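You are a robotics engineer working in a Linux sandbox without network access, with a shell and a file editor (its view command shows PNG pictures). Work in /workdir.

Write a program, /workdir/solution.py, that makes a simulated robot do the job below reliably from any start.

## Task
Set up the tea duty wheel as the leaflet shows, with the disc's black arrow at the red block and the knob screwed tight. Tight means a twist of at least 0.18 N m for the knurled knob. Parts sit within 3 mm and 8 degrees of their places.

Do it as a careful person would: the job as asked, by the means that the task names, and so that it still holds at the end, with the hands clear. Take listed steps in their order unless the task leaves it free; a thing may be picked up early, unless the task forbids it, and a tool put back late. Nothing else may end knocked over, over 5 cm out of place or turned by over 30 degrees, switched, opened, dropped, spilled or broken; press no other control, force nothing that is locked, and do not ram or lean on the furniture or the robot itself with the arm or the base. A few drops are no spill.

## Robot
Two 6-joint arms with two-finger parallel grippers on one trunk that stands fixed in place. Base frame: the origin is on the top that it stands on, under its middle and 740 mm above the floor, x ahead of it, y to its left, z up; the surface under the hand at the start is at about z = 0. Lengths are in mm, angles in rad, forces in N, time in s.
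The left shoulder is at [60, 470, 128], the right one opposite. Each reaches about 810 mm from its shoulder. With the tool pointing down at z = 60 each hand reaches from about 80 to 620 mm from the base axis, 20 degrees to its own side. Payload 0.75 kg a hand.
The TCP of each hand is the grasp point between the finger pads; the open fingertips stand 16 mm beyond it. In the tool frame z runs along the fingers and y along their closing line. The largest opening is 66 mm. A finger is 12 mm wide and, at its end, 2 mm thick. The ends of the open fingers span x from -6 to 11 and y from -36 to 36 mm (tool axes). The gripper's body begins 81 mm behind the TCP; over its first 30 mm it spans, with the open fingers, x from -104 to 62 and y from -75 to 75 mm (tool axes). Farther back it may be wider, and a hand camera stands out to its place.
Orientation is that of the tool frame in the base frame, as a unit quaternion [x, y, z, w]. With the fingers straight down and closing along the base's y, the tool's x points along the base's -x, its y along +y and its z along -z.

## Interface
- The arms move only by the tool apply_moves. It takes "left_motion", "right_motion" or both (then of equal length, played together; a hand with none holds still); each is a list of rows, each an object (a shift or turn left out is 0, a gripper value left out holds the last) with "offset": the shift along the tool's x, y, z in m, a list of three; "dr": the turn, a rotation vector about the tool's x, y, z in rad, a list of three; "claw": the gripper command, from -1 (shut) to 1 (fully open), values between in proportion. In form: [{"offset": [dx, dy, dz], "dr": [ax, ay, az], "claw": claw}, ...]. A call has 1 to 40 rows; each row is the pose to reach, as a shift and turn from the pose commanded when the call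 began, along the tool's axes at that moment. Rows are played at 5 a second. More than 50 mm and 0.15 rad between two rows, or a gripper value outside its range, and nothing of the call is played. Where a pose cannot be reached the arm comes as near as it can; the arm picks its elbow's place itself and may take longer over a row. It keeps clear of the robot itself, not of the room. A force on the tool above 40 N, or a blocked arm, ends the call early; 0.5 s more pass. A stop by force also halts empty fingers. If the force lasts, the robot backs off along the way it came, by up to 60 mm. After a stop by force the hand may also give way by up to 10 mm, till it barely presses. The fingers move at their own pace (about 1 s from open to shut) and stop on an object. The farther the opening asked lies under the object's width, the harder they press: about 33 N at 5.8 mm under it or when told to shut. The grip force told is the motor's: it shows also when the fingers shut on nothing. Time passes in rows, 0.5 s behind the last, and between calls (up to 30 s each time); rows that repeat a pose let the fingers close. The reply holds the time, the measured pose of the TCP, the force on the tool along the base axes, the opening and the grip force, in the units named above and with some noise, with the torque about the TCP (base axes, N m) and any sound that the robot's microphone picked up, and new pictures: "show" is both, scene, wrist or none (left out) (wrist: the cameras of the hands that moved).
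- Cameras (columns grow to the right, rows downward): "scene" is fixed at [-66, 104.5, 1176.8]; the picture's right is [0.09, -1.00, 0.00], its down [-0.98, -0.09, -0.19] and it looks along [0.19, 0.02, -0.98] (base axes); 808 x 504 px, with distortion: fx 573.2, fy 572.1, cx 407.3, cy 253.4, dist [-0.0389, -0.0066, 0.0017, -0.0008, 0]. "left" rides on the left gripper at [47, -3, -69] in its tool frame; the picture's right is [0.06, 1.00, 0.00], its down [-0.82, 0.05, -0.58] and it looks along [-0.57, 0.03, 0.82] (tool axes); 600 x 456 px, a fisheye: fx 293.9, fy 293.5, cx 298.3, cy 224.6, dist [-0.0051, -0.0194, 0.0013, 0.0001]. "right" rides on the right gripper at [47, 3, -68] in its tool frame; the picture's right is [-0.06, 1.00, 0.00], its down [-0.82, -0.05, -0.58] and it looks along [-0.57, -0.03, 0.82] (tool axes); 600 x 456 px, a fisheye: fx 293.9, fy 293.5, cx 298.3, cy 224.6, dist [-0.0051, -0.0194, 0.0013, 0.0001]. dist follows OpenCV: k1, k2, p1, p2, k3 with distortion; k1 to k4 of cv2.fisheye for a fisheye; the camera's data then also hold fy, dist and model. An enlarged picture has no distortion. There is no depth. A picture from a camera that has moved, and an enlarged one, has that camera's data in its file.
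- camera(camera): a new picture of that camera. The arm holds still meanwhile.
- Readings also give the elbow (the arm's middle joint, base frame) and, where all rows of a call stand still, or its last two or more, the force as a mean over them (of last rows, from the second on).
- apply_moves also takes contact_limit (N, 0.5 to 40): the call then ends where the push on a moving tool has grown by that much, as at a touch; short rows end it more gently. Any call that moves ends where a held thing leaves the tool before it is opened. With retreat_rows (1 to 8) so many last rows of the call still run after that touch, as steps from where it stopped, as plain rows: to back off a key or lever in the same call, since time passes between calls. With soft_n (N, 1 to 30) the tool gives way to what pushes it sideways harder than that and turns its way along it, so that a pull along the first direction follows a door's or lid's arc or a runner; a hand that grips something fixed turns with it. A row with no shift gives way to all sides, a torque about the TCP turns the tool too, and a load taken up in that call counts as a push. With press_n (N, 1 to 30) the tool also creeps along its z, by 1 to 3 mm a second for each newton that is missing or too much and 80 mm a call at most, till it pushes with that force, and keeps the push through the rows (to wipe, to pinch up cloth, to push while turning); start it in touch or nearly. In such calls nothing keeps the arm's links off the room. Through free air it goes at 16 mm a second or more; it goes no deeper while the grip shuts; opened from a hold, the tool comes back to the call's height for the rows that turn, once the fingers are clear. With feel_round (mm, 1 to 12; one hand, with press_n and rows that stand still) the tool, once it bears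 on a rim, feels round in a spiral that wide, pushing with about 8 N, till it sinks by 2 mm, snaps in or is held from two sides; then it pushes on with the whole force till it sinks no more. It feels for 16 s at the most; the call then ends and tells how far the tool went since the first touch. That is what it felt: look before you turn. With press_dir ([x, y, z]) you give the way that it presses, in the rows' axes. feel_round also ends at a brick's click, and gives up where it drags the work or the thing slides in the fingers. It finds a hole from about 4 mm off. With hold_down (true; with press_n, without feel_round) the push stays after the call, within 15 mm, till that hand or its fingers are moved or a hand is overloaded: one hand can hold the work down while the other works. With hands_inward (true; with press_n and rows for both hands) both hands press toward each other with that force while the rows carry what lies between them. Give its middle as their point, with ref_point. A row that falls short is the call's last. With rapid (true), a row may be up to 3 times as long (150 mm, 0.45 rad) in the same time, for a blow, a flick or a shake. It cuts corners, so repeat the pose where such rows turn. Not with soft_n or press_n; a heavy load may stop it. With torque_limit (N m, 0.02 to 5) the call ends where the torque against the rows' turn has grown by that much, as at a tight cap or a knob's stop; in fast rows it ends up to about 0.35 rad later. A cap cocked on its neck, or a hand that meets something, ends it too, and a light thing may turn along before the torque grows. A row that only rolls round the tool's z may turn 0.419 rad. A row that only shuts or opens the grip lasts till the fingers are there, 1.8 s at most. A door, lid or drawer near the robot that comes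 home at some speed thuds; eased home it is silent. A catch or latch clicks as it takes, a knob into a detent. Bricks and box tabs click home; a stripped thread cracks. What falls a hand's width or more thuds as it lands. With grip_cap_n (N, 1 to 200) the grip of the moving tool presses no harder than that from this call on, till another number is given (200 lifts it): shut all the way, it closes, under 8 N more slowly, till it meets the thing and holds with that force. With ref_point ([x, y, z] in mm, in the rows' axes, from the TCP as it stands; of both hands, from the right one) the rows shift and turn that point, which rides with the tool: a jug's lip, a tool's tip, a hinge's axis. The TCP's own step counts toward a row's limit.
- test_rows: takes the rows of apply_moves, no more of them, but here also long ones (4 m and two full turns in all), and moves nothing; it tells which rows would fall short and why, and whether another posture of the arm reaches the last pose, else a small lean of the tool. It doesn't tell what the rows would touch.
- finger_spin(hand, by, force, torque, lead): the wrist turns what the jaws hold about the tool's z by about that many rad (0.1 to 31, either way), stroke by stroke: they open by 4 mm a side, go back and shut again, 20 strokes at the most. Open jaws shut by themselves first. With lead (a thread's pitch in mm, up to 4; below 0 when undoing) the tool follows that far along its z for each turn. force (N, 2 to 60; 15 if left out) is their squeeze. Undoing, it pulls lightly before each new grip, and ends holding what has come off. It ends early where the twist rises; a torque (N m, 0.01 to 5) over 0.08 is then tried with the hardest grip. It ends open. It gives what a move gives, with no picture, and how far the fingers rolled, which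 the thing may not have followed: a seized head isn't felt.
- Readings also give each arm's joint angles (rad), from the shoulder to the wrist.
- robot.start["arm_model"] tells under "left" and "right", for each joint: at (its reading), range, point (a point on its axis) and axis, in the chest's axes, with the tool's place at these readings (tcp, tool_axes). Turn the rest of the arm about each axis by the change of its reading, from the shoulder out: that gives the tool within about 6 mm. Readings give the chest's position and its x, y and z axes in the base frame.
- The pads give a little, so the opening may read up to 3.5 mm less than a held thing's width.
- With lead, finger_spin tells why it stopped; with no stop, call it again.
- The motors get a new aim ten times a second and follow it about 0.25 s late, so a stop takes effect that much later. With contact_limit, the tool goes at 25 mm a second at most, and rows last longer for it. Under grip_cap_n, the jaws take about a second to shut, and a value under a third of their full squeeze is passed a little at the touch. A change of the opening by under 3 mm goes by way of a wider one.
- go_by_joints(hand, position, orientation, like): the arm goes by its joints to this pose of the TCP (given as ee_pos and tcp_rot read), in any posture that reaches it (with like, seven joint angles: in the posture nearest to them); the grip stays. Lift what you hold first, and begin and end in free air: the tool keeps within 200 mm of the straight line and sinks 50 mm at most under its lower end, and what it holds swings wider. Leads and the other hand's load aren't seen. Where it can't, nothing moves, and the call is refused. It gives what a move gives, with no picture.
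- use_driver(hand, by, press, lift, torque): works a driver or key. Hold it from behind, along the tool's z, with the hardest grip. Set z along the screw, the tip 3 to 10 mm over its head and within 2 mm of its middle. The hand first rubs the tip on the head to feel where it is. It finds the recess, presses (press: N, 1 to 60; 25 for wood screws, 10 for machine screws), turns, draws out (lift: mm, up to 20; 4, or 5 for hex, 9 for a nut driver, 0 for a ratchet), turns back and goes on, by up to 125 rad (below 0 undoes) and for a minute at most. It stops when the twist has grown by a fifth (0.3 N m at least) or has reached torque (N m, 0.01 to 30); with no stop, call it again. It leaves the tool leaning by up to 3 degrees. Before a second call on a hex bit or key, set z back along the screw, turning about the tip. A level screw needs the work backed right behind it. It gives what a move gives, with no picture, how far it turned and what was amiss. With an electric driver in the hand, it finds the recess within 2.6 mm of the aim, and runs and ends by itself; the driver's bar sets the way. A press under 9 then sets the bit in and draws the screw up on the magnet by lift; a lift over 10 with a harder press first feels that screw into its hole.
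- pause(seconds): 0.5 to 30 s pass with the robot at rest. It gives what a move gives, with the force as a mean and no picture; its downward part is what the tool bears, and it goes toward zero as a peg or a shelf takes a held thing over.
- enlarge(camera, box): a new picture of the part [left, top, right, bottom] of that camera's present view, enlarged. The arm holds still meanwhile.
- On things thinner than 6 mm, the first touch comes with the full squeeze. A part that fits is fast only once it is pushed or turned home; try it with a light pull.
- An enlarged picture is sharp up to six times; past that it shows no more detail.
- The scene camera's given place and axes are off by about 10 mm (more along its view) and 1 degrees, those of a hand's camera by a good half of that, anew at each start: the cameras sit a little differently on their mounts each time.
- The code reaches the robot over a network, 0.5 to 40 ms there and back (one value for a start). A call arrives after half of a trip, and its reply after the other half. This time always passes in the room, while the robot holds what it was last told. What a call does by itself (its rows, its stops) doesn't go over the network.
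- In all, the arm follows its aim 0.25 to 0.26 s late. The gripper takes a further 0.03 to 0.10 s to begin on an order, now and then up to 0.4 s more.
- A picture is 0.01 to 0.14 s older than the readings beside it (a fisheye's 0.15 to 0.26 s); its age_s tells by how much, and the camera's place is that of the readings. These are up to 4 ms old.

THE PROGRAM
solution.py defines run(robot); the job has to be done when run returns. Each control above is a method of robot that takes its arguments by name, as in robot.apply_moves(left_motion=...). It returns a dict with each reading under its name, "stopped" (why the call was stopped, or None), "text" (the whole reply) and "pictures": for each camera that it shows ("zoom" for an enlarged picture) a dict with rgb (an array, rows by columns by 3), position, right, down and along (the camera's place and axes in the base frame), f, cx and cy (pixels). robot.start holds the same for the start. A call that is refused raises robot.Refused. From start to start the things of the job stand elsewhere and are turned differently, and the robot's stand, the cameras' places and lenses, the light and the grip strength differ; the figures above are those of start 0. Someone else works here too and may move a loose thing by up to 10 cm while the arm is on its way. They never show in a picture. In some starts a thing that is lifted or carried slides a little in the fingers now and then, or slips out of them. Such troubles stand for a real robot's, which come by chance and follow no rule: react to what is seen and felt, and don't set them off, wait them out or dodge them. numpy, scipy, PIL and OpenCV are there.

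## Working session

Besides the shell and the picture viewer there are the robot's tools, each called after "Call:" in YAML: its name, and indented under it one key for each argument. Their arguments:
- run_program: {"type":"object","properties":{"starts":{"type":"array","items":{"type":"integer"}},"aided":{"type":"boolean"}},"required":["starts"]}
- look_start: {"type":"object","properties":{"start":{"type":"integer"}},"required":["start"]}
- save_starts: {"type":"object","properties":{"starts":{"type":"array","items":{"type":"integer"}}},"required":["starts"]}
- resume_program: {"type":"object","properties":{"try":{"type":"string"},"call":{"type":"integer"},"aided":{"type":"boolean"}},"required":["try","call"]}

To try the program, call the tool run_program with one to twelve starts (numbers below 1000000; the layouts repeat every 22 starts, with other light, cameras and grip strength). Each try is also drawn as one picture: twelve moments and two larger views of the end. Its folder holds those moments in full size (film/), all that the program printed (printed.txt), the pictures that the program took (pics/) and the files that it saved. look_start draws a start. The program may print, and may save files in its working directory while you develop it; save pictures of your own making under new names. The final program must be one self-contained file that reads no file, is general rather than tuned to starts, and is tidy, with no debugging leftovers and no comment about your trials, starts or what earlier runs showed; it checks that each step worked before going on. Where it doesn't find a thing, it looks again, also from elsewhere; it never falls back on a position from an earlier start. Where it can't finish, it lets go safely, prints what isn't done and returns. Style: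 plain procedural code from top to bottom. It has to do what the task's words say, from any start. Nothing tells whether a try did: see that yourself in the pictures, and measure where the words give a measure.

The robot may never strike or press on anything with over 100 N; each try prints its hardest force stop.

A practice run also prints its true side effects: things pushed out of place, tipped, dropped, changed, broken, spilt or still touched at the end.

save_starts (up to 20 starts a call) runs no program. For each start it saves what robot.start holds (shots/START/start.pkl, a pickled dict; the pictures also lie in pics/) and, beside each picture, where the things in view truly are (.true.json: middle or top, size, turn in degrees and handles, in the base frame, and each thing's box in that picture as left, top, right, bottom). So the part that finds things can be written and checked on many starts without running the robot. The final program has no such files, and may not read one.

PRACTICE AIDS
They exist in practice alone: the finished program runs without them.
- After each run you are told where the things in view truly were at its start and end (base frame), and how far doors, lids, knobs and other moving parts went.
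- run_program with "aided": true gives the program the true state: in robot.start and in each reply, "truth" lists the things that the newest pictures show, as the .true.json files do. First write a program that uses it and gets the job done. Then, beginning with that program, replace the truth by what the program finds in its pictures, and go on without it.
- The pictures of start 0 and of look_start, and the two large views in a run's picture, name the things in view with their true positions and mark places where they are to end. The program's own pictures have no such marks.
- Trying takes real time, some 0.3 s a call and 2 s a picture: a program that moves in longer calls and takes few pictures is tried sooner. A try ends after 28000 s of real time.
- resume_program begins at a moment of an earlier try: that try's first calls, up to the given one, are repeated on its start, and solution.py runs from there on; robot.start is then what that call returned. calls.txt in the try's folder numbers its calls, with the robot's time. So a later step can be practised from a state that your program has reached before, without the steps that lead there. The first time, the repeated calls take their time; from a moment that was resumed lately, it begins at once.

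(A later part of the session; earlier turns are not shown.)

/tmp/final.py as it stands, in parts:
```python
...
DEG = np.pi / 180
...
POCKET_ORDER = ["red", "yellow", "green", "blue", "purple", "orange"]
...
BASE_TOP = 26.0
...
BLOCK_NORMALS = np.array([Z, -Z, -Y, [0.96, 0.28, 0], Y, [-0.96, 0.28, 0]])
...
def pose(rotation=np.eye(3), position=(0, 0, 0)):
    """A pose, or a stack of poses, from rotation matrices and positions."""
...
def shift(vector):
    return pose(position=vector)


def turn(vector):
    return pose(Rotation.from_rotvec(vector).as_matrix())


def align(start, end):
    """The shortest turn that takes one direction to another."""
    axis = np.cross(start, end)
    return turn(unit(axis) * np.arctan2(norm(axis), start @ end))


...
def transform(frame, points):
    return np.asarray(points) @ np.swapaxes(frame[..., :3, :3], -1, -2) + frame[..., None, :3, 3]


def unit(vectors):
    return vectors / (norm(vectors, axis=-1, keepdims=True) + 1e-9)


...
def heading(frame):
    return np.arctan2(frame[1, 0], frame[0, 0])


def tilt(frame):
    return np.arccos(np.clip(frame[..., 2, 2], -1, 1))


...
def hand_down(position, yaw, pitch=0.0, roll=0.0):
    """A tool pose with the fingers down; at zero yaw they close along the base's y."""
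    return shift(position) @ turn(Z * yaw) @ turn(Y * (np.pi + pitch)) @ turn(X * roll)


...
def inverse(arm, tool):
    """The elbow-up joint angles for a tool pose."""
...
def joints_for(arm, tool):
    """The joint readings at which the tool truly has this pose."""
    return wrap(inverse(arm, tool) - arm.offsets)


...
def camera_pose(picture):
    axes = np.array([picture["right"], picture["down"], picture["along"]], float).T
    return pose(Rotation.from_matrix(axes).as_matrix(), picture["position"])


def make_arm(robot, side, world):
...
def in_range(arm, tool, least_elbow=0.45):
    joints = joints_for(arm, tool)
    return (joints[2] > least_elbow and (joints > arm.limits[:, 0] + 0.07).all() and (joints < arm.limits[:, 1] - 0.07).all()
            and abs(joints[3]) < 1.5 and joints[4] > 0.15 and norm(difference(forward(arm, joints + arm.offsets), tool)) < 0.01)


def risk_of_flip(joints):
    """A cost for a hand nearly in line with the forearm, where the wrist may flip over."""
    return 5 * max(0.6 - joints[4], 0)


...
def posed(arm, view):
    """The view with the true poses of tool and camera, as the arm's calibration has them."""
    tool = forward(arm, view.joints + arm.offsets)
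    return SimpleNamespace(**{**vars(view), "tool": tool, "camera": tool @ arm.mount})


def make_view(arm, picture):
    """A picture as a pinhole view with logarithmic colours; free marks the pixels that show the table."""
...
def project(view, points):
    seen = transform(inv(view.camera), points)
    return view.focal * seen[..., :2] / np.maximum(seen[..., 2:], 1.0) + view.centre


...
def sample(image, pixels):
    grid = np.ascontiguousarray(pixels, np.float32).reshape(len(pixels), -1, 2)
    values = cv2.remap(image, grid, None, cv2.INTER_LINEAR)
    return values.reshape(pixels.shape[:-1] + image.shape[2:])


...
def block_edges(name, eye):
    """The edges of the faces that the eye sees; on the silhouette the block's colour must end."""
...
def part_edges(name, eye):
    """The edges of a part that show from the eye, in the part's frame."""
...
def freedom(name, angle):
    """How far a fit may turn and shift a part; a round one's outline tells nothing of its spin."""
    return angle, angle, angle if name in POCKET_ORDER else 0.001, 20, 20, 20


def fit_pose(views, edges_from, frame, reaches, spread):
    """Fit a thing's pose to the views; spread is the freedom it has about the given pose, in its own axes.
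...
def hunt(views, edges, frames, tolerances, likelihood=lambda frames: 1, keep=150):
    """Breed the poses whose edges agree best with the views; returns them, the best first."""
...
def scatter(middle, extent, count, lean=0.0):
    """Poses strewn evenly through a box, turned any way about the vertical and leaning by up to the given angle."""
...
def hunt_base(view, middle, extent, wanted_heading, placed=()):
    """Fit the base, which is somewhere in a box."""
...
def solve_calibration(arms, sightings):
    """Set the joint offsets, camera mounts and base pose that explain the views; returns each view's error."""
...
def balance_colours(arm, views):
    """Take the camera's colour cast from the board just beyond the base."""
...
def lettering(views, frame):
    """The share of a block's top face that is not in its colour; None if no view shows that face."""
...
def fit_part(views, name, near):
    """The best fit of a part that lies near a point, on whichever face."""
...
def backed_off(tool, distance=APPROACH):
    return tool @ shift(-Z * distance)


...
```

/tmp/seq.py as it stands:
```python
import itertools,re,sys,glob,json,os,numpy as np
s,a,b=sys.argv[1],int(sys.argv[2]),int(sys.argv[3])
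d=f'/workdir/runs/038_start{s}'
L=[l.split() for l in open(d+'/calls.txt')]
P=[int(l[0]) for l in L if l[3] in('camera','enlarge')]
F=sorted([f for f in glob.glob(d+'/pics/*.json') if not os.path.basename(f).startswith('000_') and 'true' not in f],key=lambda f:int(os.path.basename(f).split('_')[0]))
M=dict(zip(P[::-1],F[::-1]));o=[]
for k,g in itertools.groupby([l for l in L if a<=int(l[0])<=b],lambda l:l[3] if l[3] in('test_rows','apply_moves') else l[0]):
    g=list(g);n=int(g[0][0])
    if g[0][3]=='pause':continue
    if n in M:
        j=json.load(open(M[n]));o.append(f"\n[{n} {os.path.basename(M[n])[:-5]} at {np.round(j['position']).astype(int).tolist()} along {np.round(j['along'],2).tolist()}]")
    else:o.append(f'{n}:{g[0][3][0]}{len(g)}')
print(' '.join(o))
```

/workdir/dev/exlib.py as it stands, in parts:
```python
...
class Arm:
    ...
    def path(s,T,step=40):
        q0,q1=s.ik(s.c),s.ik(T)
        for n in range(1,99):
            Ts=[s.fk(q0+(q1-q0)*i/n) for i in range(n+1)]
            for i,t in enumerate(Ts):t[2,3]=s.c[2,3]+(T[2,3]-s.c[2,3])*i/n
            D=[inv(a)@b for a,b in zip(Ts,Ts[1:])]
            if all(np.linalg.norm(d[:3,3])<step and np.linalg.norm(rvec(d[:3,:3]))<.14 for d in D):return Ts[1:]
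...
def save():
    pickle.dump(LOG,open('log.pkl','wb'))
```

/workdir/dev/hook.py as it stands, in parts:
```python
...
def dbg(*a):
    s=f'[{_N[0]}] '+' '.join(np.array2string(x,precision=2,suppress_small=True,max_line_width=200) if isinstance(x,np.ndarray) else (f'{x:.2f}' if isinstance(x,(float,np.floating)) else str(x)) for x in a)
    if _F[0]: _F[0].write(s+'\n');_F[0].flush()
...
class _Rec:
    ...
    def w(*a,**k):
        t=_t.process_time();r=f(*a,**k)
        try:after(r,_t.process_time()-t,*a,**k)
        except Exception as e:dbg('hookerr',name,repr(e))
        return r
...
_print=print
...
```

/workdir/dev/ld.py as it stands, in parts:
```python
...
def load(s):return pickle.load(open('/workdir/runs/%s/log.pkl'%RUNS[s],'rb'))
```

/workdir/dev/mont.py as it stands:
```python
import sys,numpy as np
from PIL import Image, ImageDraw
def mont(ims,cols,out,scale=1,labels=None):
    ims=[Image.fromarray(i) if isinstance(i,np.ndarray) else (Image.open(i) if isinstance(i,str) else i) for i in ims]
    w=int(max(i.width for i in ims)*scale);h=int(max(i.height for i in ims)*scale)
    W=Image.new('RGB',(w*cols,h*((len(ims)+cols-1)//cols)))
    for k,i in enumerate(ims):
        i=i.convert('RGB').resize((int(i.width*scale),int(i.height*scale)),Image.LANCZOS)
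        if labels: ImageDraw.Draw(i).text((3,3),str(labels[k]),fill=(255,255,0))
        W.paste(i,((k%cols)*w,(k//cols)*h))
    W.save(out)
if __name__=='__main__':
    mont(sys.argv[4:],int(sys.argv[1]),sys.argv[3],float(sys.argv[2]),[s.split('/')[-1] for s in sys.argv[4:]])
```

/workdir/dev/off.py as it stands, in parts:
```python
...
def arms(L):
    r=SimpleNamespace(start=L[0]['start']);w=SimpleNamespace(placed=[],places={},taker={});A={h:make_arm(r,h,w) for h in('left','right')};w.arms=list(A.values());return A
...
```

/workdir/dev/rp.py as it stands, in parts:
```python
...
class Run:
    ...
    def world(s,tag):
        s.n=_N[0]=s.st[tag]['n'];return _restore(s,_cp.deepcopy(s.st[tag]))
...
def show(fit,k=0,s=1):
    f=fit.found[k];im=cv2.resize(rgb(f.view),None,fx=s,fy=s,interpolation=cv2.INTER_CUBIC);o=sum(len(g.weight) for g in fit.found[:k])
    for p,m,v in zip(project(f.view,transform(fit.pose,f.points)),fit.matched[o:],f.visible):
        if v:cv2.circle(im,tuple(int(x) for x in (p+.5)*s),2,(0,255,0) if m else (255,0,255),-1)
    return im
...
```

```bash
cd /workdir; cat src/c_view.py
```

```text
# ---------------------------------------------------------------- pictures

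def posed(arm, view):
    """The view with the true poses of tool and camera, as the arm's calibration has them."""
    tool = forward(arm, view.joints + arm.offsets)
    return SimpleNamespace(**{**vars(view), "tool": tool, "camera": tool @ arm.mount})


def make_view(arm, picture):
    """A picture as a pinhole view with logarithmic colours; free marks the pixels that show the table."""
    rgb, focal, centre = picture["rgb"], picture["f"], (picture["cx"], picture["cy"])
    valid = np.ones(rgb.shape[:2], np.uint8)
    if picture.get("model") == "fisheye":
        valid = cv2.circle(valid * 0, (round(centre[0]), round(centre[1])), 292, 1, -1)
        lens = np.array([[focal, 0, centre[0]], [0, picture["fy"], centre[1]], [0, 0, 1]])
        centre = (480, 370)
        pinhole = np.array([[focal, 0, centre[0]], [0, focal, centre[1]], [0, 0, 1]])
        maps = cv2.fisheye.initUndistortRectifyMap(
            lens, np.array(picture["dist"], float), np.eye(3), pinhole, (960, 560), cv2.CV_32FC1)
        rgb = cv2.remap(rgb, *maps, cv2.INTER_CUBIC, borderMode=cv2.BORDER_REPLICATE)
        valid = cv2.remap(valid, *maps, cv2.INTER_NEAREST)
    view = posed(arm, SimpleNamespace(image=np.log(rgb.astype(np.float32) + 8) - arm.cast, focal=focal,
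                                       centre=np.array(centre), joints=arm.joints, free=valid))
    fingers = [transform(view.tool, finger_points(arm.opening, side)) for side in (-1, 1)]
    return without(view, fingers, 1.0 if arm.calibrated else 8.0)


def hold_still(arm):
    """Pictures are older than the readings, so the arm must have come to rest."""
    take_readings(arm, arm.robot.pause(seconds=0.5))


def take_view(arm):
    hold_still(arm)
    return make_view(arm, arm.robot.camera(camera=arm.side)["pictures"][arm.side])


def take_closeup(arm, point, radius):
    """An enlarged view of what lies within the radius of a point."""
    hold_still(arm)
    lens = arm.lens
    seen = transform(inv(tool_pose(arm) @ arm.mount), [point])[0]
    middle = lens["f"] * np.arctan2(norm(seen[:2]), seen[2]) * unit(seen[:2]) + [lens["cx"], lens["cy"]]
    size = np.array(lens["rgb"].shape[1::-1])
    half = np.clip(lens["f"] * radius / norm(seen), 50, 200)
    middle = np.clip(middle, half, size - half)
    box = [int(value) for value in np.r_[middle - half, middle + half]]
    return make_view(arm, arm.robot.enlarge(camera=arm.side, box=box)["pictures"]["zoom"])


def finger_points(opening, side):
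    """Corners of the convex hull of one finger, in the tool frame."""
    corners = np.array([[8.8, 0, 16.2], [-1.8, 0, 16.2], [8.8, 1.5, 16.2], [-26, 6, -52], [18, 28, -34], [0, 70, -45]])
    return (corners + Y * opening / 2) * [1, side, 1]


def project(view, points):
    seen = transform(inv(view.camera), points)
    return view.focal * seen[..., :2] / np.maximum(seen[..., 2:], 1.0) + view.centre


def pixels_per_mm(view, point):
    return view.focal / max(transform(inv(view.camera), [point])[0, 2], 30)


def sample(image, pixels):
    grid = np.ascontiguousarray(pixels, np.float32).reshape(len(pixels), -1, 2)
    values = cv2.remap(image, grid, None, cv2.INTER_LINEAR)
    return values.reshape(pixels.shape[:-1] + image.shape[2:])


def without(view, bodies, margin=1.5):
    """The view with the pixels left out that these convex bodies cover."""
    free = view.free.copy()
    for body in bodies:
        grown = (body[:, None] + margin * np.vstack([np.eye(3), -np.eye(3)])).reshape(-1, 3)
        if transform(inv(view.camera), grown)[:, 2].max() > 10:
            cv2.fillConvexPoly(free, cv2.convexHull(project(view, grown).round().astype(np.int32)), 0)
    return SimpleNamespace(**{**vars(view), "free": free})


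def chroma(image):
    return image[..., [0, 2]] - image[..., 1:2]


# ---------------------------------------------------------------- outlines of the things

BRIGHTER = np.full(3, 1 / 3)
REDDER = np.array([1.0, -1, 0])
ANY_CHANGE = np.zeros(3)


def edges_between(start, end, spacing, contrast):
    """Rows of point, direction and contrast along a line.

    The contrast weighs the colour channels on the line's left against those on its right.
    """
    steps = np.linspace(0, 1, int(norm(end - start) / spacing) + 2)[1:-1]
    return np.array([np.r_[start + (end - start) * step, unit(end - start), contrast] for step in steps])


def edges_round(radius, height, count, contrast):
    outward = circle(1, 0, count)
    return np.hstack([circle(radius, height, count), np.cross(Z, outward), np.tile(contrast, (count, 1))])


def pocket_edges(index):
    corners = transform(turn(Z * index * 60 * DEG), POCKET_CORNERS)
    return np.vstack([edges_between(corners[k - 1], corners[k], 2.5, -BRIGHTER) for k in range(4)])


POCKET_EDGES = [pocket_edges(index) for index in range(6)]


def seat(name):
    """Where a part belongs, in the frame of the base."""
    if name in POCKET_ORDER:
        return (turn(Z * POCKET_ORDER.index(name) * 60 * DEG) @ shift([POCKET_MIDDLE, 0, BLOCK_HEIGHT / 2 - POCKET_DEPTH])
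                @ turn(Z * 90 * DEG))
    heights = [ROUND_PARTS[part][1] for part in POST_STEPS[:POST_STEPS.index(name) + 1]]
    return shift(Z * (sum(heights) - heights[-1] / 2))


def behind_parts(points, eye, placed):
    """Which points of the base the placed parts hide from the eye."""
    hidden = np.zeros(len(points), bool)
    for name in placed:
        body = transform(seat(name), body_points(name))
        heights = np.linspace(max(body[:, 2].min(), 0), body[:, 2].max(), 5)
        shares = (heights - points[:, 2:]) / (eye[2] - points[:, 2:])
        x, y, _ = transform(inv(seat(name)), points[:, None] + shares[..., None] * (eye - points)[:, None]).T
        if name in POCKET_ORDER:
            inside = (abs(y) < 16.5) & (abs(x) < 23.2 - 0.29 * y)
        else:
            inside = np.hypot(x, y) < norm(body[:, :2], axis=1).max() + 1.5
        hidden |= (inside.T & (shares > 0)).any(1)
    return hidden


def base_edges(eye, placed):
    """The rim and the mouths of the empty pockets, as seen from the eye; in a full wheel, the blocks' tops."""
    rim = edges_round(BASE_RADIUS - BASE_CHAMFER, 0, 180, REDDER)
    outward = unit(rim[:, :3])
    chamfer_seen = ((eye - rim[:, :3]) * (outward + Z)).sum(1) > 0
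    rim[:, :3] += chamfer_seen[:, None] * (outward - Z) * BASE_CHAMFER
    wall_seen = ((eye - rim[:, :3]) * outward).sum(1) > 0
    pockets = [edges for edges, name in zip(POCKET_EDGES, POCKET_ORDER) if name not in placed]
    if not pockets:
        for name in POCKET_ORDER:
            corners = transform(seat(name), BLOCK_CORNERS[:4])
            pockets += [edges_between(corners[k - 1], corners[k], 5, ANY_CHANGE) for k in range(4)]
    edges = np.vstack([rim[~wall_seen]] + pockets)
    return edges[~behind_parts(edges[:, :3], eye, placed)]


def body_points(name):
    """Corners of a part's convex hull, in its own frame."""
    if name in POCKET_ORDER:
        return BLOCK_CORNERS
    radius, height = ROUND_PARTS[name]
    if name == "disc":
        return np.vstack([circle(radius, height / 2), circle(DISC_RADIUS, DISC_FACE), circle(DISC_RADIUS, -height / 2)])
    if name == "knob":
        return np.vstack([circle(radius, height / 2), circle(radius, KNOB_BOSS[1] - height / 2), circle(KNOB_BOSS[0], -height / 2)])
    return np.vstack([circle(radius, height / 2), circle(radius, -height / 2)])


def foot_of(name, frame):
    """The height of a part's lowest point."""
    return (frame[..., 2, :3] @ body_points(name).T).min(-1) + frame[..., 2, 3]


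def face_edges(name, count):
    """The circles on top of a round part."""
    radius, height = ROUND_PARTS[name]
    edges = [edges_round(radius, height / 2, count, ANY_CHANGE), edges_round(HOLE_RADIUS, height / 2, count // 2, ANY_CHANGE)]
    if name == "disc":
        edges.append(edges_round(DISC_RADIUS, DISC_FACE, 2 * count, ANY_CHANGE))
    return np.vstack(edges)


def face_points(name, count):
    """Points on top of a round part, halfway between its hole and its rim."""
    radius, height = ROUND_PARTS[name]
    return circle((radius + HOLE_RADIUS) / 2, height / 2, count)


def block_edges(name, eye):
    """The edges of the faces that the eye sees; on the silhouette the block's colour must end."""
    facing = (unit(eye - BLOCK_CORNERS[BLOCK_FACES].mean(1)) * BLOCK_NORMALS).sum(1)
    sides = {(face[k - 1], face[k]) for face in BLOCK_FACES[facing > 0.03] for k in range(4)}
    colour = 1.2 * np.cos((COLOURS[name][0] - np.array([0, 120, 240])) * DEG)
    return np.vstack([edges_between(BLOCK_CORNERS[a], BLOCK_CORNERS[b], 1.5, ANY_CHANGE if (b, a) in sides else colour)
                      for a, b in sorted(sides) if a < b or (b, a) not in sides])


def part_edges(name, eye):
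    """The edges of a part that show from the eye, in the part's frame."""
    if name in POCKET_ORDER:
        return block_edges(name, eye)
    edges = face_edges(name, 60)
    if name in ("spacer", "washer"):
        radius, height = ROUND_PARTS[name]
        foot = edges_round(radius, -height / 2, 60, ANY_CHANGE)
        edges = np.vstack([edges, foot[(unit(eye - foot[:, :3]) * foot[:, :3] * [1, 1, 0]).sum(1) > 0.1 * radius]])
    return edges


def seated_edges(name, eye):
    """The edges that still show when the part is in its place."""
    edges = part_edges(name, eye)
    return edges[edges[:, 2] + seat(name)[2, 3] > (2 if name in POCKET_ORDER else -1)]


# ---------------------------------------------------------------- fitting outlines to pictures

def find_edges(view, frame, edges, reach):
    """Search across each edge, within reach (mm), for the best step in the picture."""
    pixels = project(view, transform(frame, edges[:, :3]))
    along = unit(project(view, transform(frame, edges[:, :3] + 0.1 * edges[:, 3:6])) - pixels)
    outward = np.c_[-along[:, 1], along[:, 0]]
    scale = pixels_per_mm(view, frame[:3, 3])
    spacing = max(0.5, reach * scale / 10)
    reach = max(2.0, reach * scale)
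    count = int(reach / spacing) + 5
    across = np.arange(-count, count + 1) * spacing
    line = pixels[:, None] + across[:, None] * outward[:, None]
    patch = line[:, :, None] + np.linspace(-1, 1, 5)[:, None] * max(2, 0.6 * scale) * along[:, None, None]
    slope = -gaussian_filter1d(sample(view.image, patch).mean(2), 1.6, axis=1, order=1)
    signed = edges[:, 6:].any(1)
    strength = np.where(signed[:, None], np.einsum("nsc,nc->ns", slope, edges[:, 6:]), norm(slope, axis=2) / 2)
    free = sample(view.free, line) > 0
    peaks = (strength >= np.roll(strength, 1, 1)) & (strength > np.roll(strength, -1, 1)) & (abs(across) <= reach) & free
    best = np.argmax(peaks * np.sqrt(np.maximum(strength, 0)) * np.exp(-(across / reach) ** 2), 1).clip(1, 2 * count - 1)
    rows = np.arange(len(edges))
    before, peak, after = (strength[rows, best + k] for k in (-1, 0, 1))
    offset = across[best] + spacing * np.clip((before - after) / np.minimum(2 * (before - 2 * peak + after), -1e-9), -1, 1)
    visible = free[:, count]
    weight = np.clip((peak - 0.004) / 0.015, 0, 1) * peaks[rows, best] * visible
    return SimpleNamespace(view=view, points=edges[:, :3], pixels=pixels + offset[:, None] * outward, outward=outward,
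                           weight=weight, visible=visible, scale=scale)


def edge_errors(found, frame):
    """How far the found edges lie from those of the thing at this pose, in mm."""
    return np.concatenate([((project(f.view, transform(frame, f.points)) - f.pixels) * f.outward).sum(1) / f.scale
                           for f in found])


def freedom(name, angle):
    """How far a fit may turn and shift a part; a round one's outline tells nothing of its spin."""
    return angle, angle, angle if name in POCKET_ORDER else 0.001, 20, 20, 20


def fit_pose(views, edges_from, frame, reaches, spread):
    """Fit a thing's pose to the views; spread is the freedom it has about the given pose, in its own axes.

    The result holds the pose, the share of the visible edges that match, and the number of those.
    """
    prior, stiffness = frame, (0.5 / np.array(spread, float)) ** 2
    for reach in reaches:
        found = [find_edges(view, frame, edges_from((inv(frame) @ view.camera)[:3, 3]), reach) for view in views]
        weight = np.concatenate([f.weight for f in found])
        for softness in (0.5, 0.3, 0.2, 0.2):
            errors = edge_errors(found, frame)
            jacobian = np.array([edge_errors(found, frame @ nudge(1e-4 * step)) - errors for step in np.eye(6)]).T / 1e-4
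            trust = weight / (1 + (errors / (softness * reach)) ** 2)
            pull = jacobian.T @ (trust * errors) + stiffness * difference(prior, frame)
            frame = frame @ nudge(-np.linalg.solve(jacobian.T @ (jacobian * trust[:, None]) + np.diag(stiffness), pull))
    limit = np.concatenate([np.full(len(f.weight), max(0.6 * reaches[-1], 0.8 / f.scale)) for f in found])
    matched = (abs(edge_errors(found, frame)) < limit) & (weight > 0.2)
    visible = sum(f.visible.sum() for f in found)
    return SimpleNamespace(pose=frame, share=matched.sum() / max(visible, 1), count=matched.sum(), found=found,
                           matched=matched, score=matched.sum() - visible / 3)


def direction_field(view, scale, tolerance):
    """Per pixel, the doubled angle of the edges nearby, as a vector that saturates with their contrast."""
    fine = max(1.0, 0.25 * scale)
    smooth = cv2.GaussianBlur(view.image, (0, 0), fine)
    dx, dy = (cv2.Sobel(smooth, cv2.CV_32F, k, 1 - k) * fine / 8 for k in (1, 0))
    field = np.dstack([(dx * dx - dy * dy).sum(2), 2 * (dx * dy).sum(2)])
    field *= (view.free / ((dx * dx + dy * dy).sum(2) + 0.003))[..., None]
    return cv2.GaussianBlur(field, (0, 0), tolerance * scale)


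def agreement(view, field, edges, frames):
    """How well the edges follow the picture's at each pose; rows without a direction are points that should be plain."""
    pixels = project(view, transform(frames, edges[:, :3]))
    along = unit(project(view, transform(frames, edges[:, :3] + 0.1 * edges[:, 3:6])) - pixels)
    seen = sample(field, pixels)
    following = seen[..., 0] * (1 - 2 * along[..., 0] ** 2) - seen[..., 1] * 2 * along[..., 0] * along[..., 1]
    plain = ~edges[:, 3:6].any(1)
    following[:, plain] = -norm(seen[:, plain], axis=2)
    return following.mean(1)


def hunt(views, edges, frames, tolerances, likelihood=lambda frames: 1, keep=150):
    """Breed the poses whose edges agree best with the views; returns them, the best first."""
    random = np.random.default_rng(0)
    size = norm(edges[:, :2], axis=1).max()
    for stage, tolerance in enumerate(tolerances):
        if stage:
            steps = random.normal(size=(40 * keep, 6)) * tolerance * np.repeat([1.5 / size, 1], 3)
            frames = np.concatenate([frames, np.tile(frames, (40, 1, 1)) @ nudge(steps)])
        fields = [direction_field(view, pixels_per_mm(view, frames[:, :3, 3].mean(0)), tolerance) for view in views]
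        scores = [sum(agreement(view, field, edges, batch) for view, field in zip(views, fields)) * likelihood(batch)
                  for batch in np.array_split(frames, len(frames) // 5000 + 1)]
        frames = frames[np.argsort(-np.concatenate(scores))[:keep]]
    return frames


def scatter(middle, extent, count, lean=0.0):
    """Poses strewn evenly through a box, turned any way about the vertical and leaning by up to the given angle."""
    random = np.random.default_rng(0)
    direction, angle = random.uniform(0, 2 * np.pi, count), random.uniform(0, lean, count)
    leans = np.c_[np.cos(direction), np.sin(direction), np.zeros(count)] * angle[:, None]
    spins = np.outer(random.uniform(0, 2 * np.pi, count), Z)
    return shift(middle + random.uniform(-1, 1, (count, 3)) * extent) @ turn(leans) @ turn(spins)


def renumbered(view, base, wanted_heading, placed):
    """Of the base's six equal turns, the one at which the placed blocks show their colours, else the nearest."""
    excess = heading(base) - wanted_heading
    frames = base @ turn(np.outer(wrap(excess, 60 * DEG) - excess + np.arange(6) * 60 * DEG, Z))
    top, votes = np.vstack([BLOCK_CORNERS[:4] * [size, size, 1] for size in (0.6, 0.7, 0.8, 0.9)]), 6.0 * np.eye(6)[0]
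    for name in {"green", "yellow", "blue", "purple"} & set(placed):
        pixels = project(view, transform(frames @ seat(name), top))
        votes += (has_colour(*hue_and_saturation(sample(view.image, pixels)), name) & (sample(view.free, pixels) > 0)).sum(1)
    return frames[np.argmax(votes)]


def hunt_base(view, middle, extent, wanted_heading, placed=()):
    """Fit the base, which is somewhere in a box."""
    rim = edges_round(BASE_RADIUS, -BASE_CHAMFER, 60, REDDER)
    frames = hunt([view], rim, scatter(middle, extent, 15000, 5 * DEG), (5, 3, 2))
    frames = (frames[:, None] @ turn(np.outer(np.arange(0, 60, 2) * DEG, Z))).reshape(-1, 4, 4)
    frames = hunt([view], base_edges(Z * 200, placed if len(placed) > 5 else ())[::3], frames, (2, 1.5, 1))
    return fit_pose([view], lambda eye: base_edges(eye, placed), renumbered(view, frames[0], wanted_heading, placed),
                    (4, 2.5, 1.5, 1), (0.1, 0.1, 0.1, 20, 20, 20))


# ---------------------------------------------------------------- calibration on the base

# Shift from the base's middle (y toward the arm), then yaw (toward the arm's side), pitch and roll in degrees.
CALIBRATION_VIEWS = [(0, 0, 105, -90, 0, 0), (-10, 30, 105, 60, 0, 0), (45, 40, 120, 0, 20, 0), (-30, 60, 125, -60, -20, 0),
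                     (0, 40, 125, -60, 0, 20), (20, 15, 115, -60, 0, -20), (0, 20, 95, -150, 0, 0), (0, 30, 90, -40, 0, 0),
                     (0, 90, 170, 110, 10, 0), (10, 130, 190, -170, 5, 0)]


def solve_calibration(arms, sightings):
    """Set the joint offsets, camera mounts and base pose that explain the views; returns each view's error."""
    first = sightings[0][1].pose
    first = shift([*first[:2, 3], BASE_TOP]) @ turn(Z * heading(first))
    spread = np.r_[np.tile(np.r_[np.full(6, 2 * DEG), np.full(3, 0.4 * DEG), 4, 4, 7], 2), 1, 100, 100]
    marks = [fit.found[0].points[fit.matched][::8] for _, fit in sightings]
    targets = [project(fit.found[0].view, transform(fit.pose, points)) for (_, fit), points in zip(sightings, marks)]

    def errors(values):
        for arm, own in zip(arms, values[:24].reshape(2, 12)):
            arm.offsets, arm.mount = own[:6], arm.given_mount @ nudge(own[6:])
        base = arms[0].world.base = first @ nudge(np.r_[0, 0, values[24:], 0])
        result = []
        for (arm, fit), points, target in zip(sightings, marks, targets):
            view = posed(arm, fit.found[0].view)
            result.append((project(view, transform(base, points)) - target).ravel() / fit.found[0].scale)
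        return result

    solution = least_squares(lambda values: np.concatenate(errors(values) + [values / spread]), np.zeros(27),
                             x_scale=spread, loss="soft_l1")
    return np.array([np.sqrt(np.mean(error ** 2)) for error in errors(solution.x)])


def find_base(arm, wanted_heading, placed=()):
    """Look for the base from above, from several places if need be."""
    for x, y in [(250, 90), (330, 140), (190, 140)]:
        travel(arm, [hand_down([x, y * arm.sign, z], 0, 5 * DEG) for z in (220, 180)])
        fit = hunt_base(take_view(arm), np.array([240, 0, BASE_TOP]), [160, 160, 25], wanted_heading, placed)
        if fit.share > 0.6 and fit.count > 120:
            return fit
    raise Setback("the wheel base is not to be seen")


def balance_colours(arm, views):
    """Take the camera's colour cast from the board just beyond the base."""
    ring = circle(BASE_RADIUS + 25, BOARD_TOP - BASE_TOP, 90)
    ring = ring[ring[:, 0] > 20] + arm.world.base[:3, 3]
    pixels = [project(view, ring) for view in views]
    colours = [chroma(sample(view.image, spots))[sample(view.free, spots) > 0] for view, spots in zip(views, pixels)]
    arm.cast += np.insert(np.median(np.vstack(colours), 0) - BOARD_CHROMA, 1, 0).clip(-0.12, 0.12)


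def calibrate(world):
    """The readings are some degrees off the true joints; views of the empty base tell by how much."""
    sightings = []
    for arm in world.arms:
        bring_into_play(arm)
        first = find_base(arm, heading(world.base) if sightings else np.pi)
        world.base = first.pose
        sightings.append((arm, first))
        for x, y, z, yaw, pitch, roll in CALIBRATION_VIEWS:
            goals = [hand_down([*(first.pose[:2, 3] + [x, (y + nearer) * arm.sign]), BASE_TOP + z + 10],
                               yaw * arm.sign * DEG, pitch * DEG, roll * arm.sign * DEG) for nearer in (0, 25, 50, 75, 100)]
            path = next(filter(None, (route(arm, goal) for goal in goals if in_range(arm, goal, 0.6))), None)
            if path and follow(arm, path):
                fit = hunt_base(take_view(arm), first.pose[:3, 3], [45, 45, 25], heading(first.pose))
                sightings += [(arm, fit)] * bool(fit.share > 0.6 and fit.count > 120)
    while all(sum(seer is arm for seer, _ in sightings) >= 7 for arm in world.arms):
        errors = solve_calibration(world.arms, sightings)
        if errors.max() < 1.2:
            for arm in world.arms:
                arm.calibrated = True
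                balance_colours(arm, [posed(arm, fit.found[0].view) for seer, fit in sightings if seer is arm])
            return
        del sightings[np.argmax(errors)]
    for arm in world.arms:
        arm.offsets, arm.mount = np.zeros(6), arm.given_mount
    raise Setback("the views of the base do not agree")
```

```bash
cd /workdir; cat > /tmp/t.py <<'E'
exec(open('/workdir/dev/rp.py').read())
print=_print
R=Run('034_start161');w=R.world('survey');arm=w.arms[1];arm.holding=None;arm.opening=32
print(arm.limits.T)
for f in ['440_zoom','446_zoom','570_zoom','578_zoom','559_zoom','563_zoom']:
    j=json.load(open(f'/workdir/runs/038_start200/pics/{f}.json'))
    print(f,np.round(j['position']),np.round(j['along'],2))
for lean in (25,35,45,55):
  for spot in ([365,190,25],[300,230,25]):
    o=[]
    for spin in range(0,360,30):
        t=shift(spot)@turn(Z*spin*DEG)@hand_down([0,0,0],0,lean*DEG)
        if in_range(arm,t):
            q=joints_for(arm,t);b=joints_for(arm,backed_off(t))
            o.append((round(abs(q[5])/3+abs(q[3])+abs(q[2]-1.3)/2+risk_of_flip(q),2),spin,np.round(q[[2,3,4]],2).tolist(),np.round(b[[2,3,4]],2).tolist(),in_range(arm,backed_off(t))))
    print(lean,spot,len(o));[print('   ',x) for x in sorted(o)[:3]]
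E
./py /tmp/t.py; python3 -c "
from PIL import Image
F=['432_zoom','440_zoom','446_zoom','559_zoom','570_zoom','578_zoom','665_zoom','675_zoom']
im=Image.new('RGB',(1280,640))
for i,f in enumerate(F):im.paste(Image.open(f'/workdir/runs/038_start200/pics/{f}.png').resize((320,320)),(i%4*320,i//4*320))
im.save('/tmp/m200.png')"
```

```text
[[-3.05 -1.82  0.03 -3.05 -1.83 -3.05]
 [ 3.05  1.22  3.11  3.05  2.2   3.05]]
440_zoom [402. 436. 118.] [-0.76 -0.49 -0.43]
446_zoom [401. 433. 107.] [-0.75 -0.49 -0.44]
570_zoom [326. 164. 162.] [ 0.39 -0.14 -0.91]
578_zoom [338. 182. 153.] [ 0.38 -0.14 -0.92]
559_zoom [348. 240. 152.] [ 0.19 -0.69 -0.7 ]
563_zoom [400. 200. 166.] [-0.43 -0.21 -0.88]
25 [365, 190, 25] 12
    (np.float64(0.16), 330, [1.38, 0.08, 1.61], [1.21, 0.08, 1.77], np.True_)
    (np.float64(0.24), 300, [1.39, -0.1, 1.6], [1.23, -0.1, 1.75], np.True_)
    (np.float64(0.51), 0, [1.48, 0.25, 1.5], [1.34, 0.24, 1.65], np.True_)
25 [300, 230, 25] 12
    (np.float64(0.37), 330, [1.77, 0.09, 1.44], [1.63, 0.09, 1.59], np.True_)
    (np.float64(0.39), 300, [1.77, -0.09, 1.44], [1.63, -0.08, 1.59], np.True_)
    (np.float64(0.7), 0, [1.85, 0.27, 1.35], [1.73, 0.25, 1.49], np.True_)
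35 [365, 190, 25] 12
    (np.float64(0.19), 330, [1.21, 0.1, 1.83], [0.98, 0.1, 2.01], np.True_)
    (np.float64(0.26), 300, [1.22, -0.14, 1.82], [1.0, -0.14, 1.99], np.True_)
    (np.float64(0.51), 0, [1.35, 0.33, 1.68], [1.17, 0.32, 1.84], np.True_)
35 [300, 230, 25] 12
    (np.float64(0.32), 330, [1.64, 0.11, 1.63], [1.47, 0.11, 1.78], np.True_)
    (np.float64(0.35), 300, [1.64, -0.11, 1.63], [1.47, -0.11, 1.78], np.True_)
    (np.float64(0.7), 0, [1.75, 0.33, 1.51], [1.61, 0.31, 1.65], np.True_)
45 [365, 190, 25] 10
    (np.float64(0.31), 330, [1.03, 0.13, 2.05], [0.68, 0.14, 2.27], np.False_)
    (np.float64(0.39), 300, [1.05, -0.17, 2.03], [0.71, -0.19, 2.25], np.False_)
    (np.float64(0.6), 0, [1.22, 0.4, 1.86], [0.99, 0.4, 2.03], np.True_)
45 [300, 230, 25] 10
    (np.float64(0.28), 330, [1.52, 0.14, 1.81], [1.32, 0.13, 1.97], np.True_)
    (np.float64(0.3), 300, [1.52, -0.13, 1.81], [1.32, -0.13, 1.97], np.True_)
    (np.float64(0.7), 0, [1.65, 0.39, 1.67], [1.49, 0.37, 1.81], np.True_)
55 [365, 190, 25] 7
    (np.float64(0.75), 0, [1.09, 0.48, 2.03], [0.79, 0.5, 2.22], np.False_)
    (np.float64(0.8), 270, [1.15, -0.52, 1.98], [0.88, -0.53, 2.15], np.False_)
    (np.float64(1.04), 30, [1.46, 0.73, 1.69], [1.32, 0.7, 1.81], np.True_)
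55 [300, 230, 25] 8
    (np.float64(0.25), 330, [1.4, 0.16, 1.99], [1.16, 0.16, 2.15], np.False_)
    (np.float64(0.27), 300, [1.4, -0.15, 1.99], [1.16, -0.15, 2.15], np.False_)
    (np.float64(0.7), 0, [1.56, 0.44, 1.82], [1.38, 0.43, 1.97], np.True_)
```

View /tmp/m200.png

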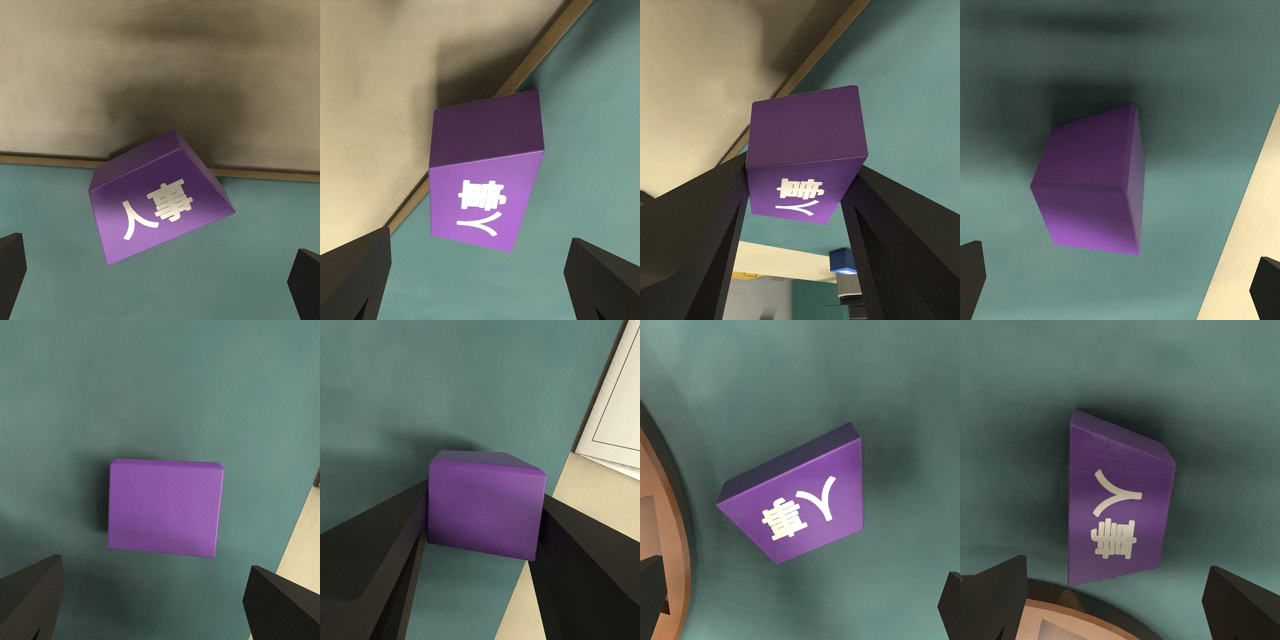

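Call:
save_starts:
  starts: [200]

```text
shots/200: start.pkl, pics/000_scene.true.json, pics/000_right.true.json, pics/000_left.true.json
```

```bash
cd /workdir; python3 /tmp/seq.py 200 1 150 | cut -c1-90; cat runs/038_start200/pics/432_zoom.json; ls runs/038_start200/pics | head -12
```

```text
1:t1 2:a1 3:t1 4:a1 
[6 007_right at [208, -88, 289] along [0.5, -0.04, -0.86]] 7:t1 8:a2 
[11 013_right at [220, -32, 209] along [0.04, 0.58, -0.82]] 12:t1 13:a2 
[16 019_right at [190, 27, 208] along [0.26, -0.52, -0.81]] 17:t1 18:a1 
[20 024_right at [244, -22, 236] along [0.26, -0.04, -0.97]] 21:t1 22:a1 
[24 029_right at [154, -102, 206] along [0.44, 0.69, -0.58]] 25:t1 26:a1 
[28 034_right at [215, -77, 226] along [0.07, 0.62, -0.78]] 29:t1 30:a1 
[32 039_right at [194, -26, 215] along [0.55, 0.34, -0.76]] 33:t1 34:a1 
[36 044_right at [260, -33, 199] along [-0.47, 0.32, -0.82]] 37:t1 38:a1 
[40 049_right at [184, -43, 194] along [0.46, 0.34, -0.82]] 41:t1 42:a2 
[45 055_right at [236, -144, 279] along [-0.18, -0.39, -0.9]] 46:t1 47:a2 
[50 062_right at [270, -126, 297] along [-0.48, 0.12, -0.87]] 51:t1 52:a2 54:t1 55:a1 
[57 071_left at [209, 85, 293] along [0.5, 0.04, -0.86]] 58:t1 59:a2 
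[62 077_left at [220, 80, 211] along [0.04, -0.57, -0.82]] 63:t1 64:a2 
[67 083_left at [191, 21, 209] along [0.26, 0.51, -0.82]] 68:t1 69:a1 
[71 088_left at [247, 69, 238] along [0.26, 0.04, -0.96]] 72:t1 73:a1 
[75 093_left at [157, 151, 207] along [0.44, -0.69, -0.58]] 76:t1 77:a1 
[79 097_left at [217, 125, 229] along [0.08, -0.63, -0.77]] 80:t1 81:a1 
[83 102_left at [197, 75, 216] along [0.56, -0.34, -0.76]] 84:t1 85:a1 
[87 107_left at [260, 79, 200] along [-0.48, -0.31, -0.82]] 88:t1 89:a1 
[91 112_left at [185, 91, 194] along [0.46, -0.34, -0.82]] 92:t1 93:a2 
[96 118_left at [237, 141, 281] along [-0.18, 0.38, -0.91]] 97:t1 98:a2 
[101 124_left at [273, 173, 300] along [-0.49, -0.12, -0.87]] 102:a1 103:t1 104:a2 
[107 131_left at [314, 250, 328] along [0.39, 0.07, -0.92]] 108:t1 109:a1 
[111 135_left at [207, 249, 337] along [0.39, 0.08, -0.92]] 112:t1 113:a1 
[115 140_left at [94, 229, 335] along [0.4, 0.09, -0.91]] 116:t1 117:a1 
[119 144_left at [58, 214, 344] along [0.17, 0.02, -0.99]] 120:t1 121:a1 
[123 148_left at [223, 377, 337] along [0.03, -0.41, -0.91]] 124:t1 125:a1 
[127 153_left at [194, 181, 311] along [0.05, -0.54, -0.84]] 128:t1 129:a2 131:t1 132:a1 
[134 161_right at [314, -244, 323] along [0.43, -0.06, -0.9]] 135:t1 136:a1 
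[138 165_right at [205, -245, 334] along [0.43, -0.06, -0.9]] 139:t1 140:a1 
[142 169_right at [95, -224, 332] along [0.44, -0.06, -0.9]] 143:t1 144:a1 
[146 174_right at [54, -212, 338] along [0.2, 0.0, -0.98]] 147:t1 148:a1 
[150 178_right at [225, -373, 334] along [0.05, 0.41, -0.91]]
{"position": [317.4, 436.1, 164.1], "right": [0.9919, 0.1203, -0.0421], "down": [0.1227, -0.812, 0.5706], "along": [0.0344, -0.5711, -0.8202], "f": 702.1, "cx": 266.8, "cy": 517.5, "age_s": 0.216}000_left.json
000_left.png
000_right.json
000_right.png
000_scene.json
000_scene.png
007_right.json
007_right.png
013_right.json
013_right.png
019_right.json
019_right.png
```

```bash
cd /workdir; cat > dev/clean.py <<'E'
"""Rebuild calibration and views of a clean-build run from its pictures."""
exec(open('/workdir/dev/rp.py').read())
print=_print
class Clean:
    def __init__(s,run,start):
        s.dir=f'/workdir/runs/{run}_start{start}';s.start=pickle.load(open(f'/workdir/shots/{start}/start.pkl','rb'))
        w=s.w=SimpleNamespace(base=shift([210,0,BASE_TOP]),placed=[],places={},taker={},offered=set(),refusals=0,random=np.random.default_rng(0))
        w.arms=[make_arm(s,side,w) for side in('right','left')];w.active=w.arms[0]
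        s.F=sorted([os.path.basename(f)[:-4] for f in glob.glob(s.dir+'/pics/*.png') if not os.path.basename(f).startswith('000_')],key=lambda f:int(f.split('_')[0]))
        S=[]
        for arm,files in zip(w.arms,(s.F[:11],s.F[11:22])):
            first=None
            for f in files:
                v=s.view(arm,f)
                fit=hunt_base(v,np.array([240,0,BASE_TOP]),[160,160,25],heading(w.base) if S else np.pi) if first is None else hunt_base(v,first.pose[:3,3],[45,45,25],heading(first.pose))
                if first is None:first=fit;w.base=fit.pose
                if fit.share>.6 and fit.count>120:S.append((arm,fit))
        solve_calibration(w.arms,S)
        for arm in w.arms:arm.calibrated=True;balance_colours(arm,[posed(arm,f.found[0].view) for a,f in S if a is arm])
    def view(s,arm,f,opening=66):
        p=json.load(open(f'{s.dir}/pics/{f}.json'));p['rgb']=np.array(Image.open(f'{s.dir}/pics/{f}.png').convert('RGB'))
        arm.joints=inverse(arm,camera_pose(p)@inv(arm.given_mount));arm.opening=opening
        return make_view(arm,p)
E
cat > /tmp/t.py <<'E'
exec(open('/workdir/dev/clean.py').read())
C=Clean('038',200);arm=C.w.arms[1]
V=[C.view(arm,f) for f in('428_zoom','432_zoom')]
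ims=[]
for near in ([320,386,20],[316,380,20],[325,390,20]):
    fit=fit_part(V,'purple',np.array(near,float))
    print(fit.pose[:3,3],heading(fit.pose)/DEG,tilt(fit.pose)/DEG,lettering(V,fit.pose),lettering(V,fit.pose@turn(Y*np.pi)))
    ims+=[cv2.resize(show(fit,k),(400,400)) for k in(0,1)]
Image.fromarray(np.vstack([np.hstack(ims[0::2]),np.hstack(ims[1::2])])).save('/tmp/m.png')
E
time ./py /tmp/t.py | tail -8
```

```text
[0] hunt_base 0.97 318 [214.37  26.24  27.06] -176.86 1.63
[0] cal [0.34 0.19 0.12 0.21 0.17 0.1  0.17 0.18 0.4  0.49 0.09 0.24 0.21 0.26 0.26 0.3  0.11 0.17 0.17 0.18 0.07 0.23] [219.41  19.07  26.  ] 3.66
[0] fit_part purple 0.93 309 [325.62 383.29  24.37] near [320. 386.  20.] tilt 0.34 2.28
[325.62 383.29  24.37] 29.11175935392334 0.3426216572765164 0.0 None
[0] fit_part purple 0.93 309 [325.61 383.29  25.67] near [316. 380.  20.] tilt 179.66 2.74
[325.61 383.29  25.67] -150.8885572081155 179.65860724714858 None 0.0
[0] fit_part purple 0.93 309 [325.61 383.3   25.67] near [325. 390.  20.] tilt 179.66 1.95
[325.61 383.3   25.67] -150.8887377659369 179.65771814249132 None 0.0
real	0m59.983s
user	0m50.190s
sys	0m3.247s
```

View /tmp/m.png

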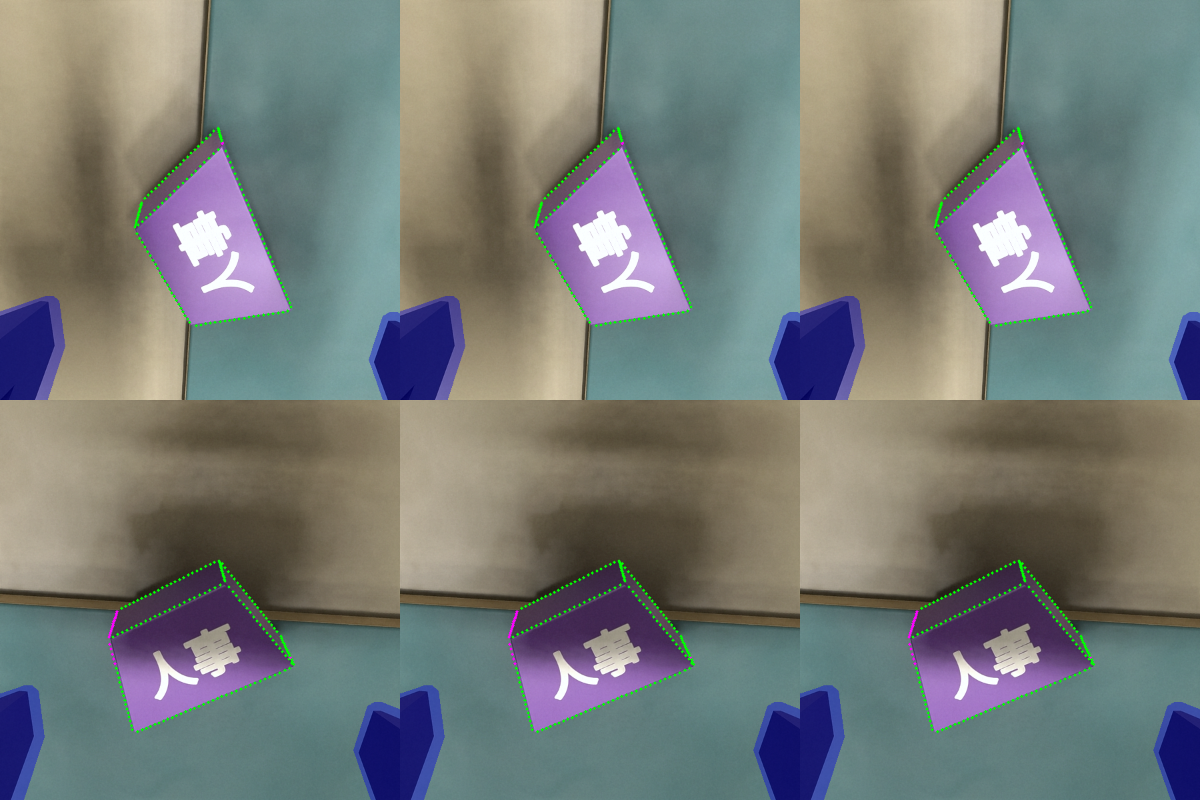

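```bash
cd /workdir; nproc; ls -la dev/parts.pkl; cat dev/tcases.py | head -30; grep -h "fit_part \(red\|blue\|green\|yellow\|purple\|orange\)" runs/0{29,32,34}_start*/dbg.txt | awk '{t=$(NF-1); k=(t<30)?"up":((t>150)?"down":"side"); c[k]++} END{for(k in c)print k,c[k]}'; grep -m3 "fit_part" runs/034_start161/dbg.txt
```

```text
2
-rw-r--r-- 1 agent agent 14556 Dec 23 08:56 dev/parts.pkl
exec(open('/workdir/dev/rp.py').read())
_F[0]=None
def unpack(d):
    d=dict(d);d['image']=np.float32(d['image']*d['sc']+d['lo']);d['free']=np.unpackbits(d['free'])[:d['image'][...,0].size].reshape(d['image'].shape[:2]);return SimpleNamespace(**d)
CASES=pickle.load(open('/tmp/cases.pkl','rb'))
if __name__=='__main__':
  rnd=np.random.default_rng(1)
  for c in CASES[int(sys.argv[1])::2]:
    if len(sys.argv)>2 and c['name'] not in sys.argv[2:]:continue
    V=[unpack(v) for v in c['views']];out=[];t=time.process_time()
    for k in range(2):
        near=c['near']+(rnd.uniform(-6,6,3) if k else 0)
        f=fit_part(V,c['name'],near);out.append(f)
    d=norm(out[0].pose[:3,3]-out[1].pose[:3,3]);do=norm(out[0].pose[:3,3]-c['old'])
    if d>1 or do>1 or min(f.share for f in out)<.7:_print(c['id'],c['name'],'old',c['share'],c['old'],'|',*[f'{f.share:.2f} {f.pose[:3,3]} t{tilt(f.pose)/DEG:.0f}' for f in out],f'{(time.process_time()-t)/2:.1f}s')
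side 34
down 4
up 223
[155] fit_part green 0.66 237 [328.07 270.61  22.57] near [332. 272.  20.] tilt 1.66 9.49
[204] fit_part yellow 0.72 250 [220.76 264.59  23.71] near [222. 266.  20.] tilt 0.32 9.16
[253] fit_part red 0.75 231 [251.36 165.13  24.55] near [252. 164.  20.] tilt 2.19 9.35
```

```bash
cd /workdir; cat > /tmp/faces.py <<'E'
exec(open('/workdir/dev/rp.py').read())
import re
_F[0]=None;cv2.setNumThreads(1)
runs=sorted(sum([glob.glob(f'/workdir/runs/{r}_start*') for r in('029','032','034')],[]))[int(sys.argv[1])::2]
out=[]
gx,gy=np.meshgrid(np.linspace(-14,14,29),np.linspace(-8,8,17))
FACES={'top':(np.c_[gx.ravel(),gy.ravel(),np.full(gx.size,12.5)],Z),'bottom':(np.c_[gx.ravel(),gy.ravel(),np.full(gx.size,-11.2)],-Z),
 'long':(np.c_[gx.ravel(),np.full(gx.size,-15),gy.ravel()],-Y),'short':(np.c_[gx.ravel()*.9,np.full(gx.size,15),gy.ravel()],Y)}
for d in runs:
    R=Run(os.path.basename(d)+'/../'+os.path.basename(d)) if False else Run(os.path.basename(d))
    if R.dir!=d or 'cal' not in R.st:continue
    w=R.world('cal')
    for l in open(d+'/dbg.txt'):
        m=re.match(r'\[(\d+)\] fit_part (\w+) ([\d.]+) \d+ \[(.*?)\] near .* tilt ([\d.]+)',l)
        if not m or m[2] not in POCKET_ORDER or float(m[3])<.55:continue
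        n=int(m[1]);name=m[2];pos=np.array(m[4].split(),float);t=float(m[5])
        V=[R.view(w,k) for k in [k for k in R.pics if k<=n][-2:]]
        best=None
        for up in ([Z] if t<40 or t>140 else -BLOCK_NORMALS[[2,4,3]]):
            fr=scatter(pos,(1,1,1.5),1500,min(t,180-t,abs(t-90))*DEG+.03)@align(up,Z)
            fr=hunt(V,block_edges(name,up*1000)[::3],fr,(1.2,.7),keep=25)[0]
            f=fit_pose(V,lambda eye:part_edges(name,eye),fr,(2,1,.7),freedom(name,.3))
            if best is None or f.score>best.score:best=f
        if best.share<.55:continue
        for k,v in enumerate(V):
            for face,(g,nrm) in FACES.items():
                P=transform(best.pose,g);fac=unit(v.camera[:3,3]-P.mean(0))@(best.pose[:3,:3]@nrm)
                px=project(v,P);seen=sample(v.free,px)>0
                if fac>.08 and seen.mean()>.5:out.append(dict(run=os.path.basename(d),n=n,name=name,tilt=t,view=k,face=face,facing=fac,values=sample(v.image,px).reshape(17,29,3),seen=seen.reshape(17,29)))
pickle.dump(out,open(f'/tmp/faces{sys.argv[1]}.pkl','wb'));_print(len(out))
E
export OMP_NUM_THREADS=1 OPENBLAS_NUM_THREADS=1; time (./py /tmp/faces.py 0 & ./py /tmp/faces.py 1; wait)
```

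```text
371
368
real	1m18.659s
user	2m9.342s
sys	0m10.507s
```

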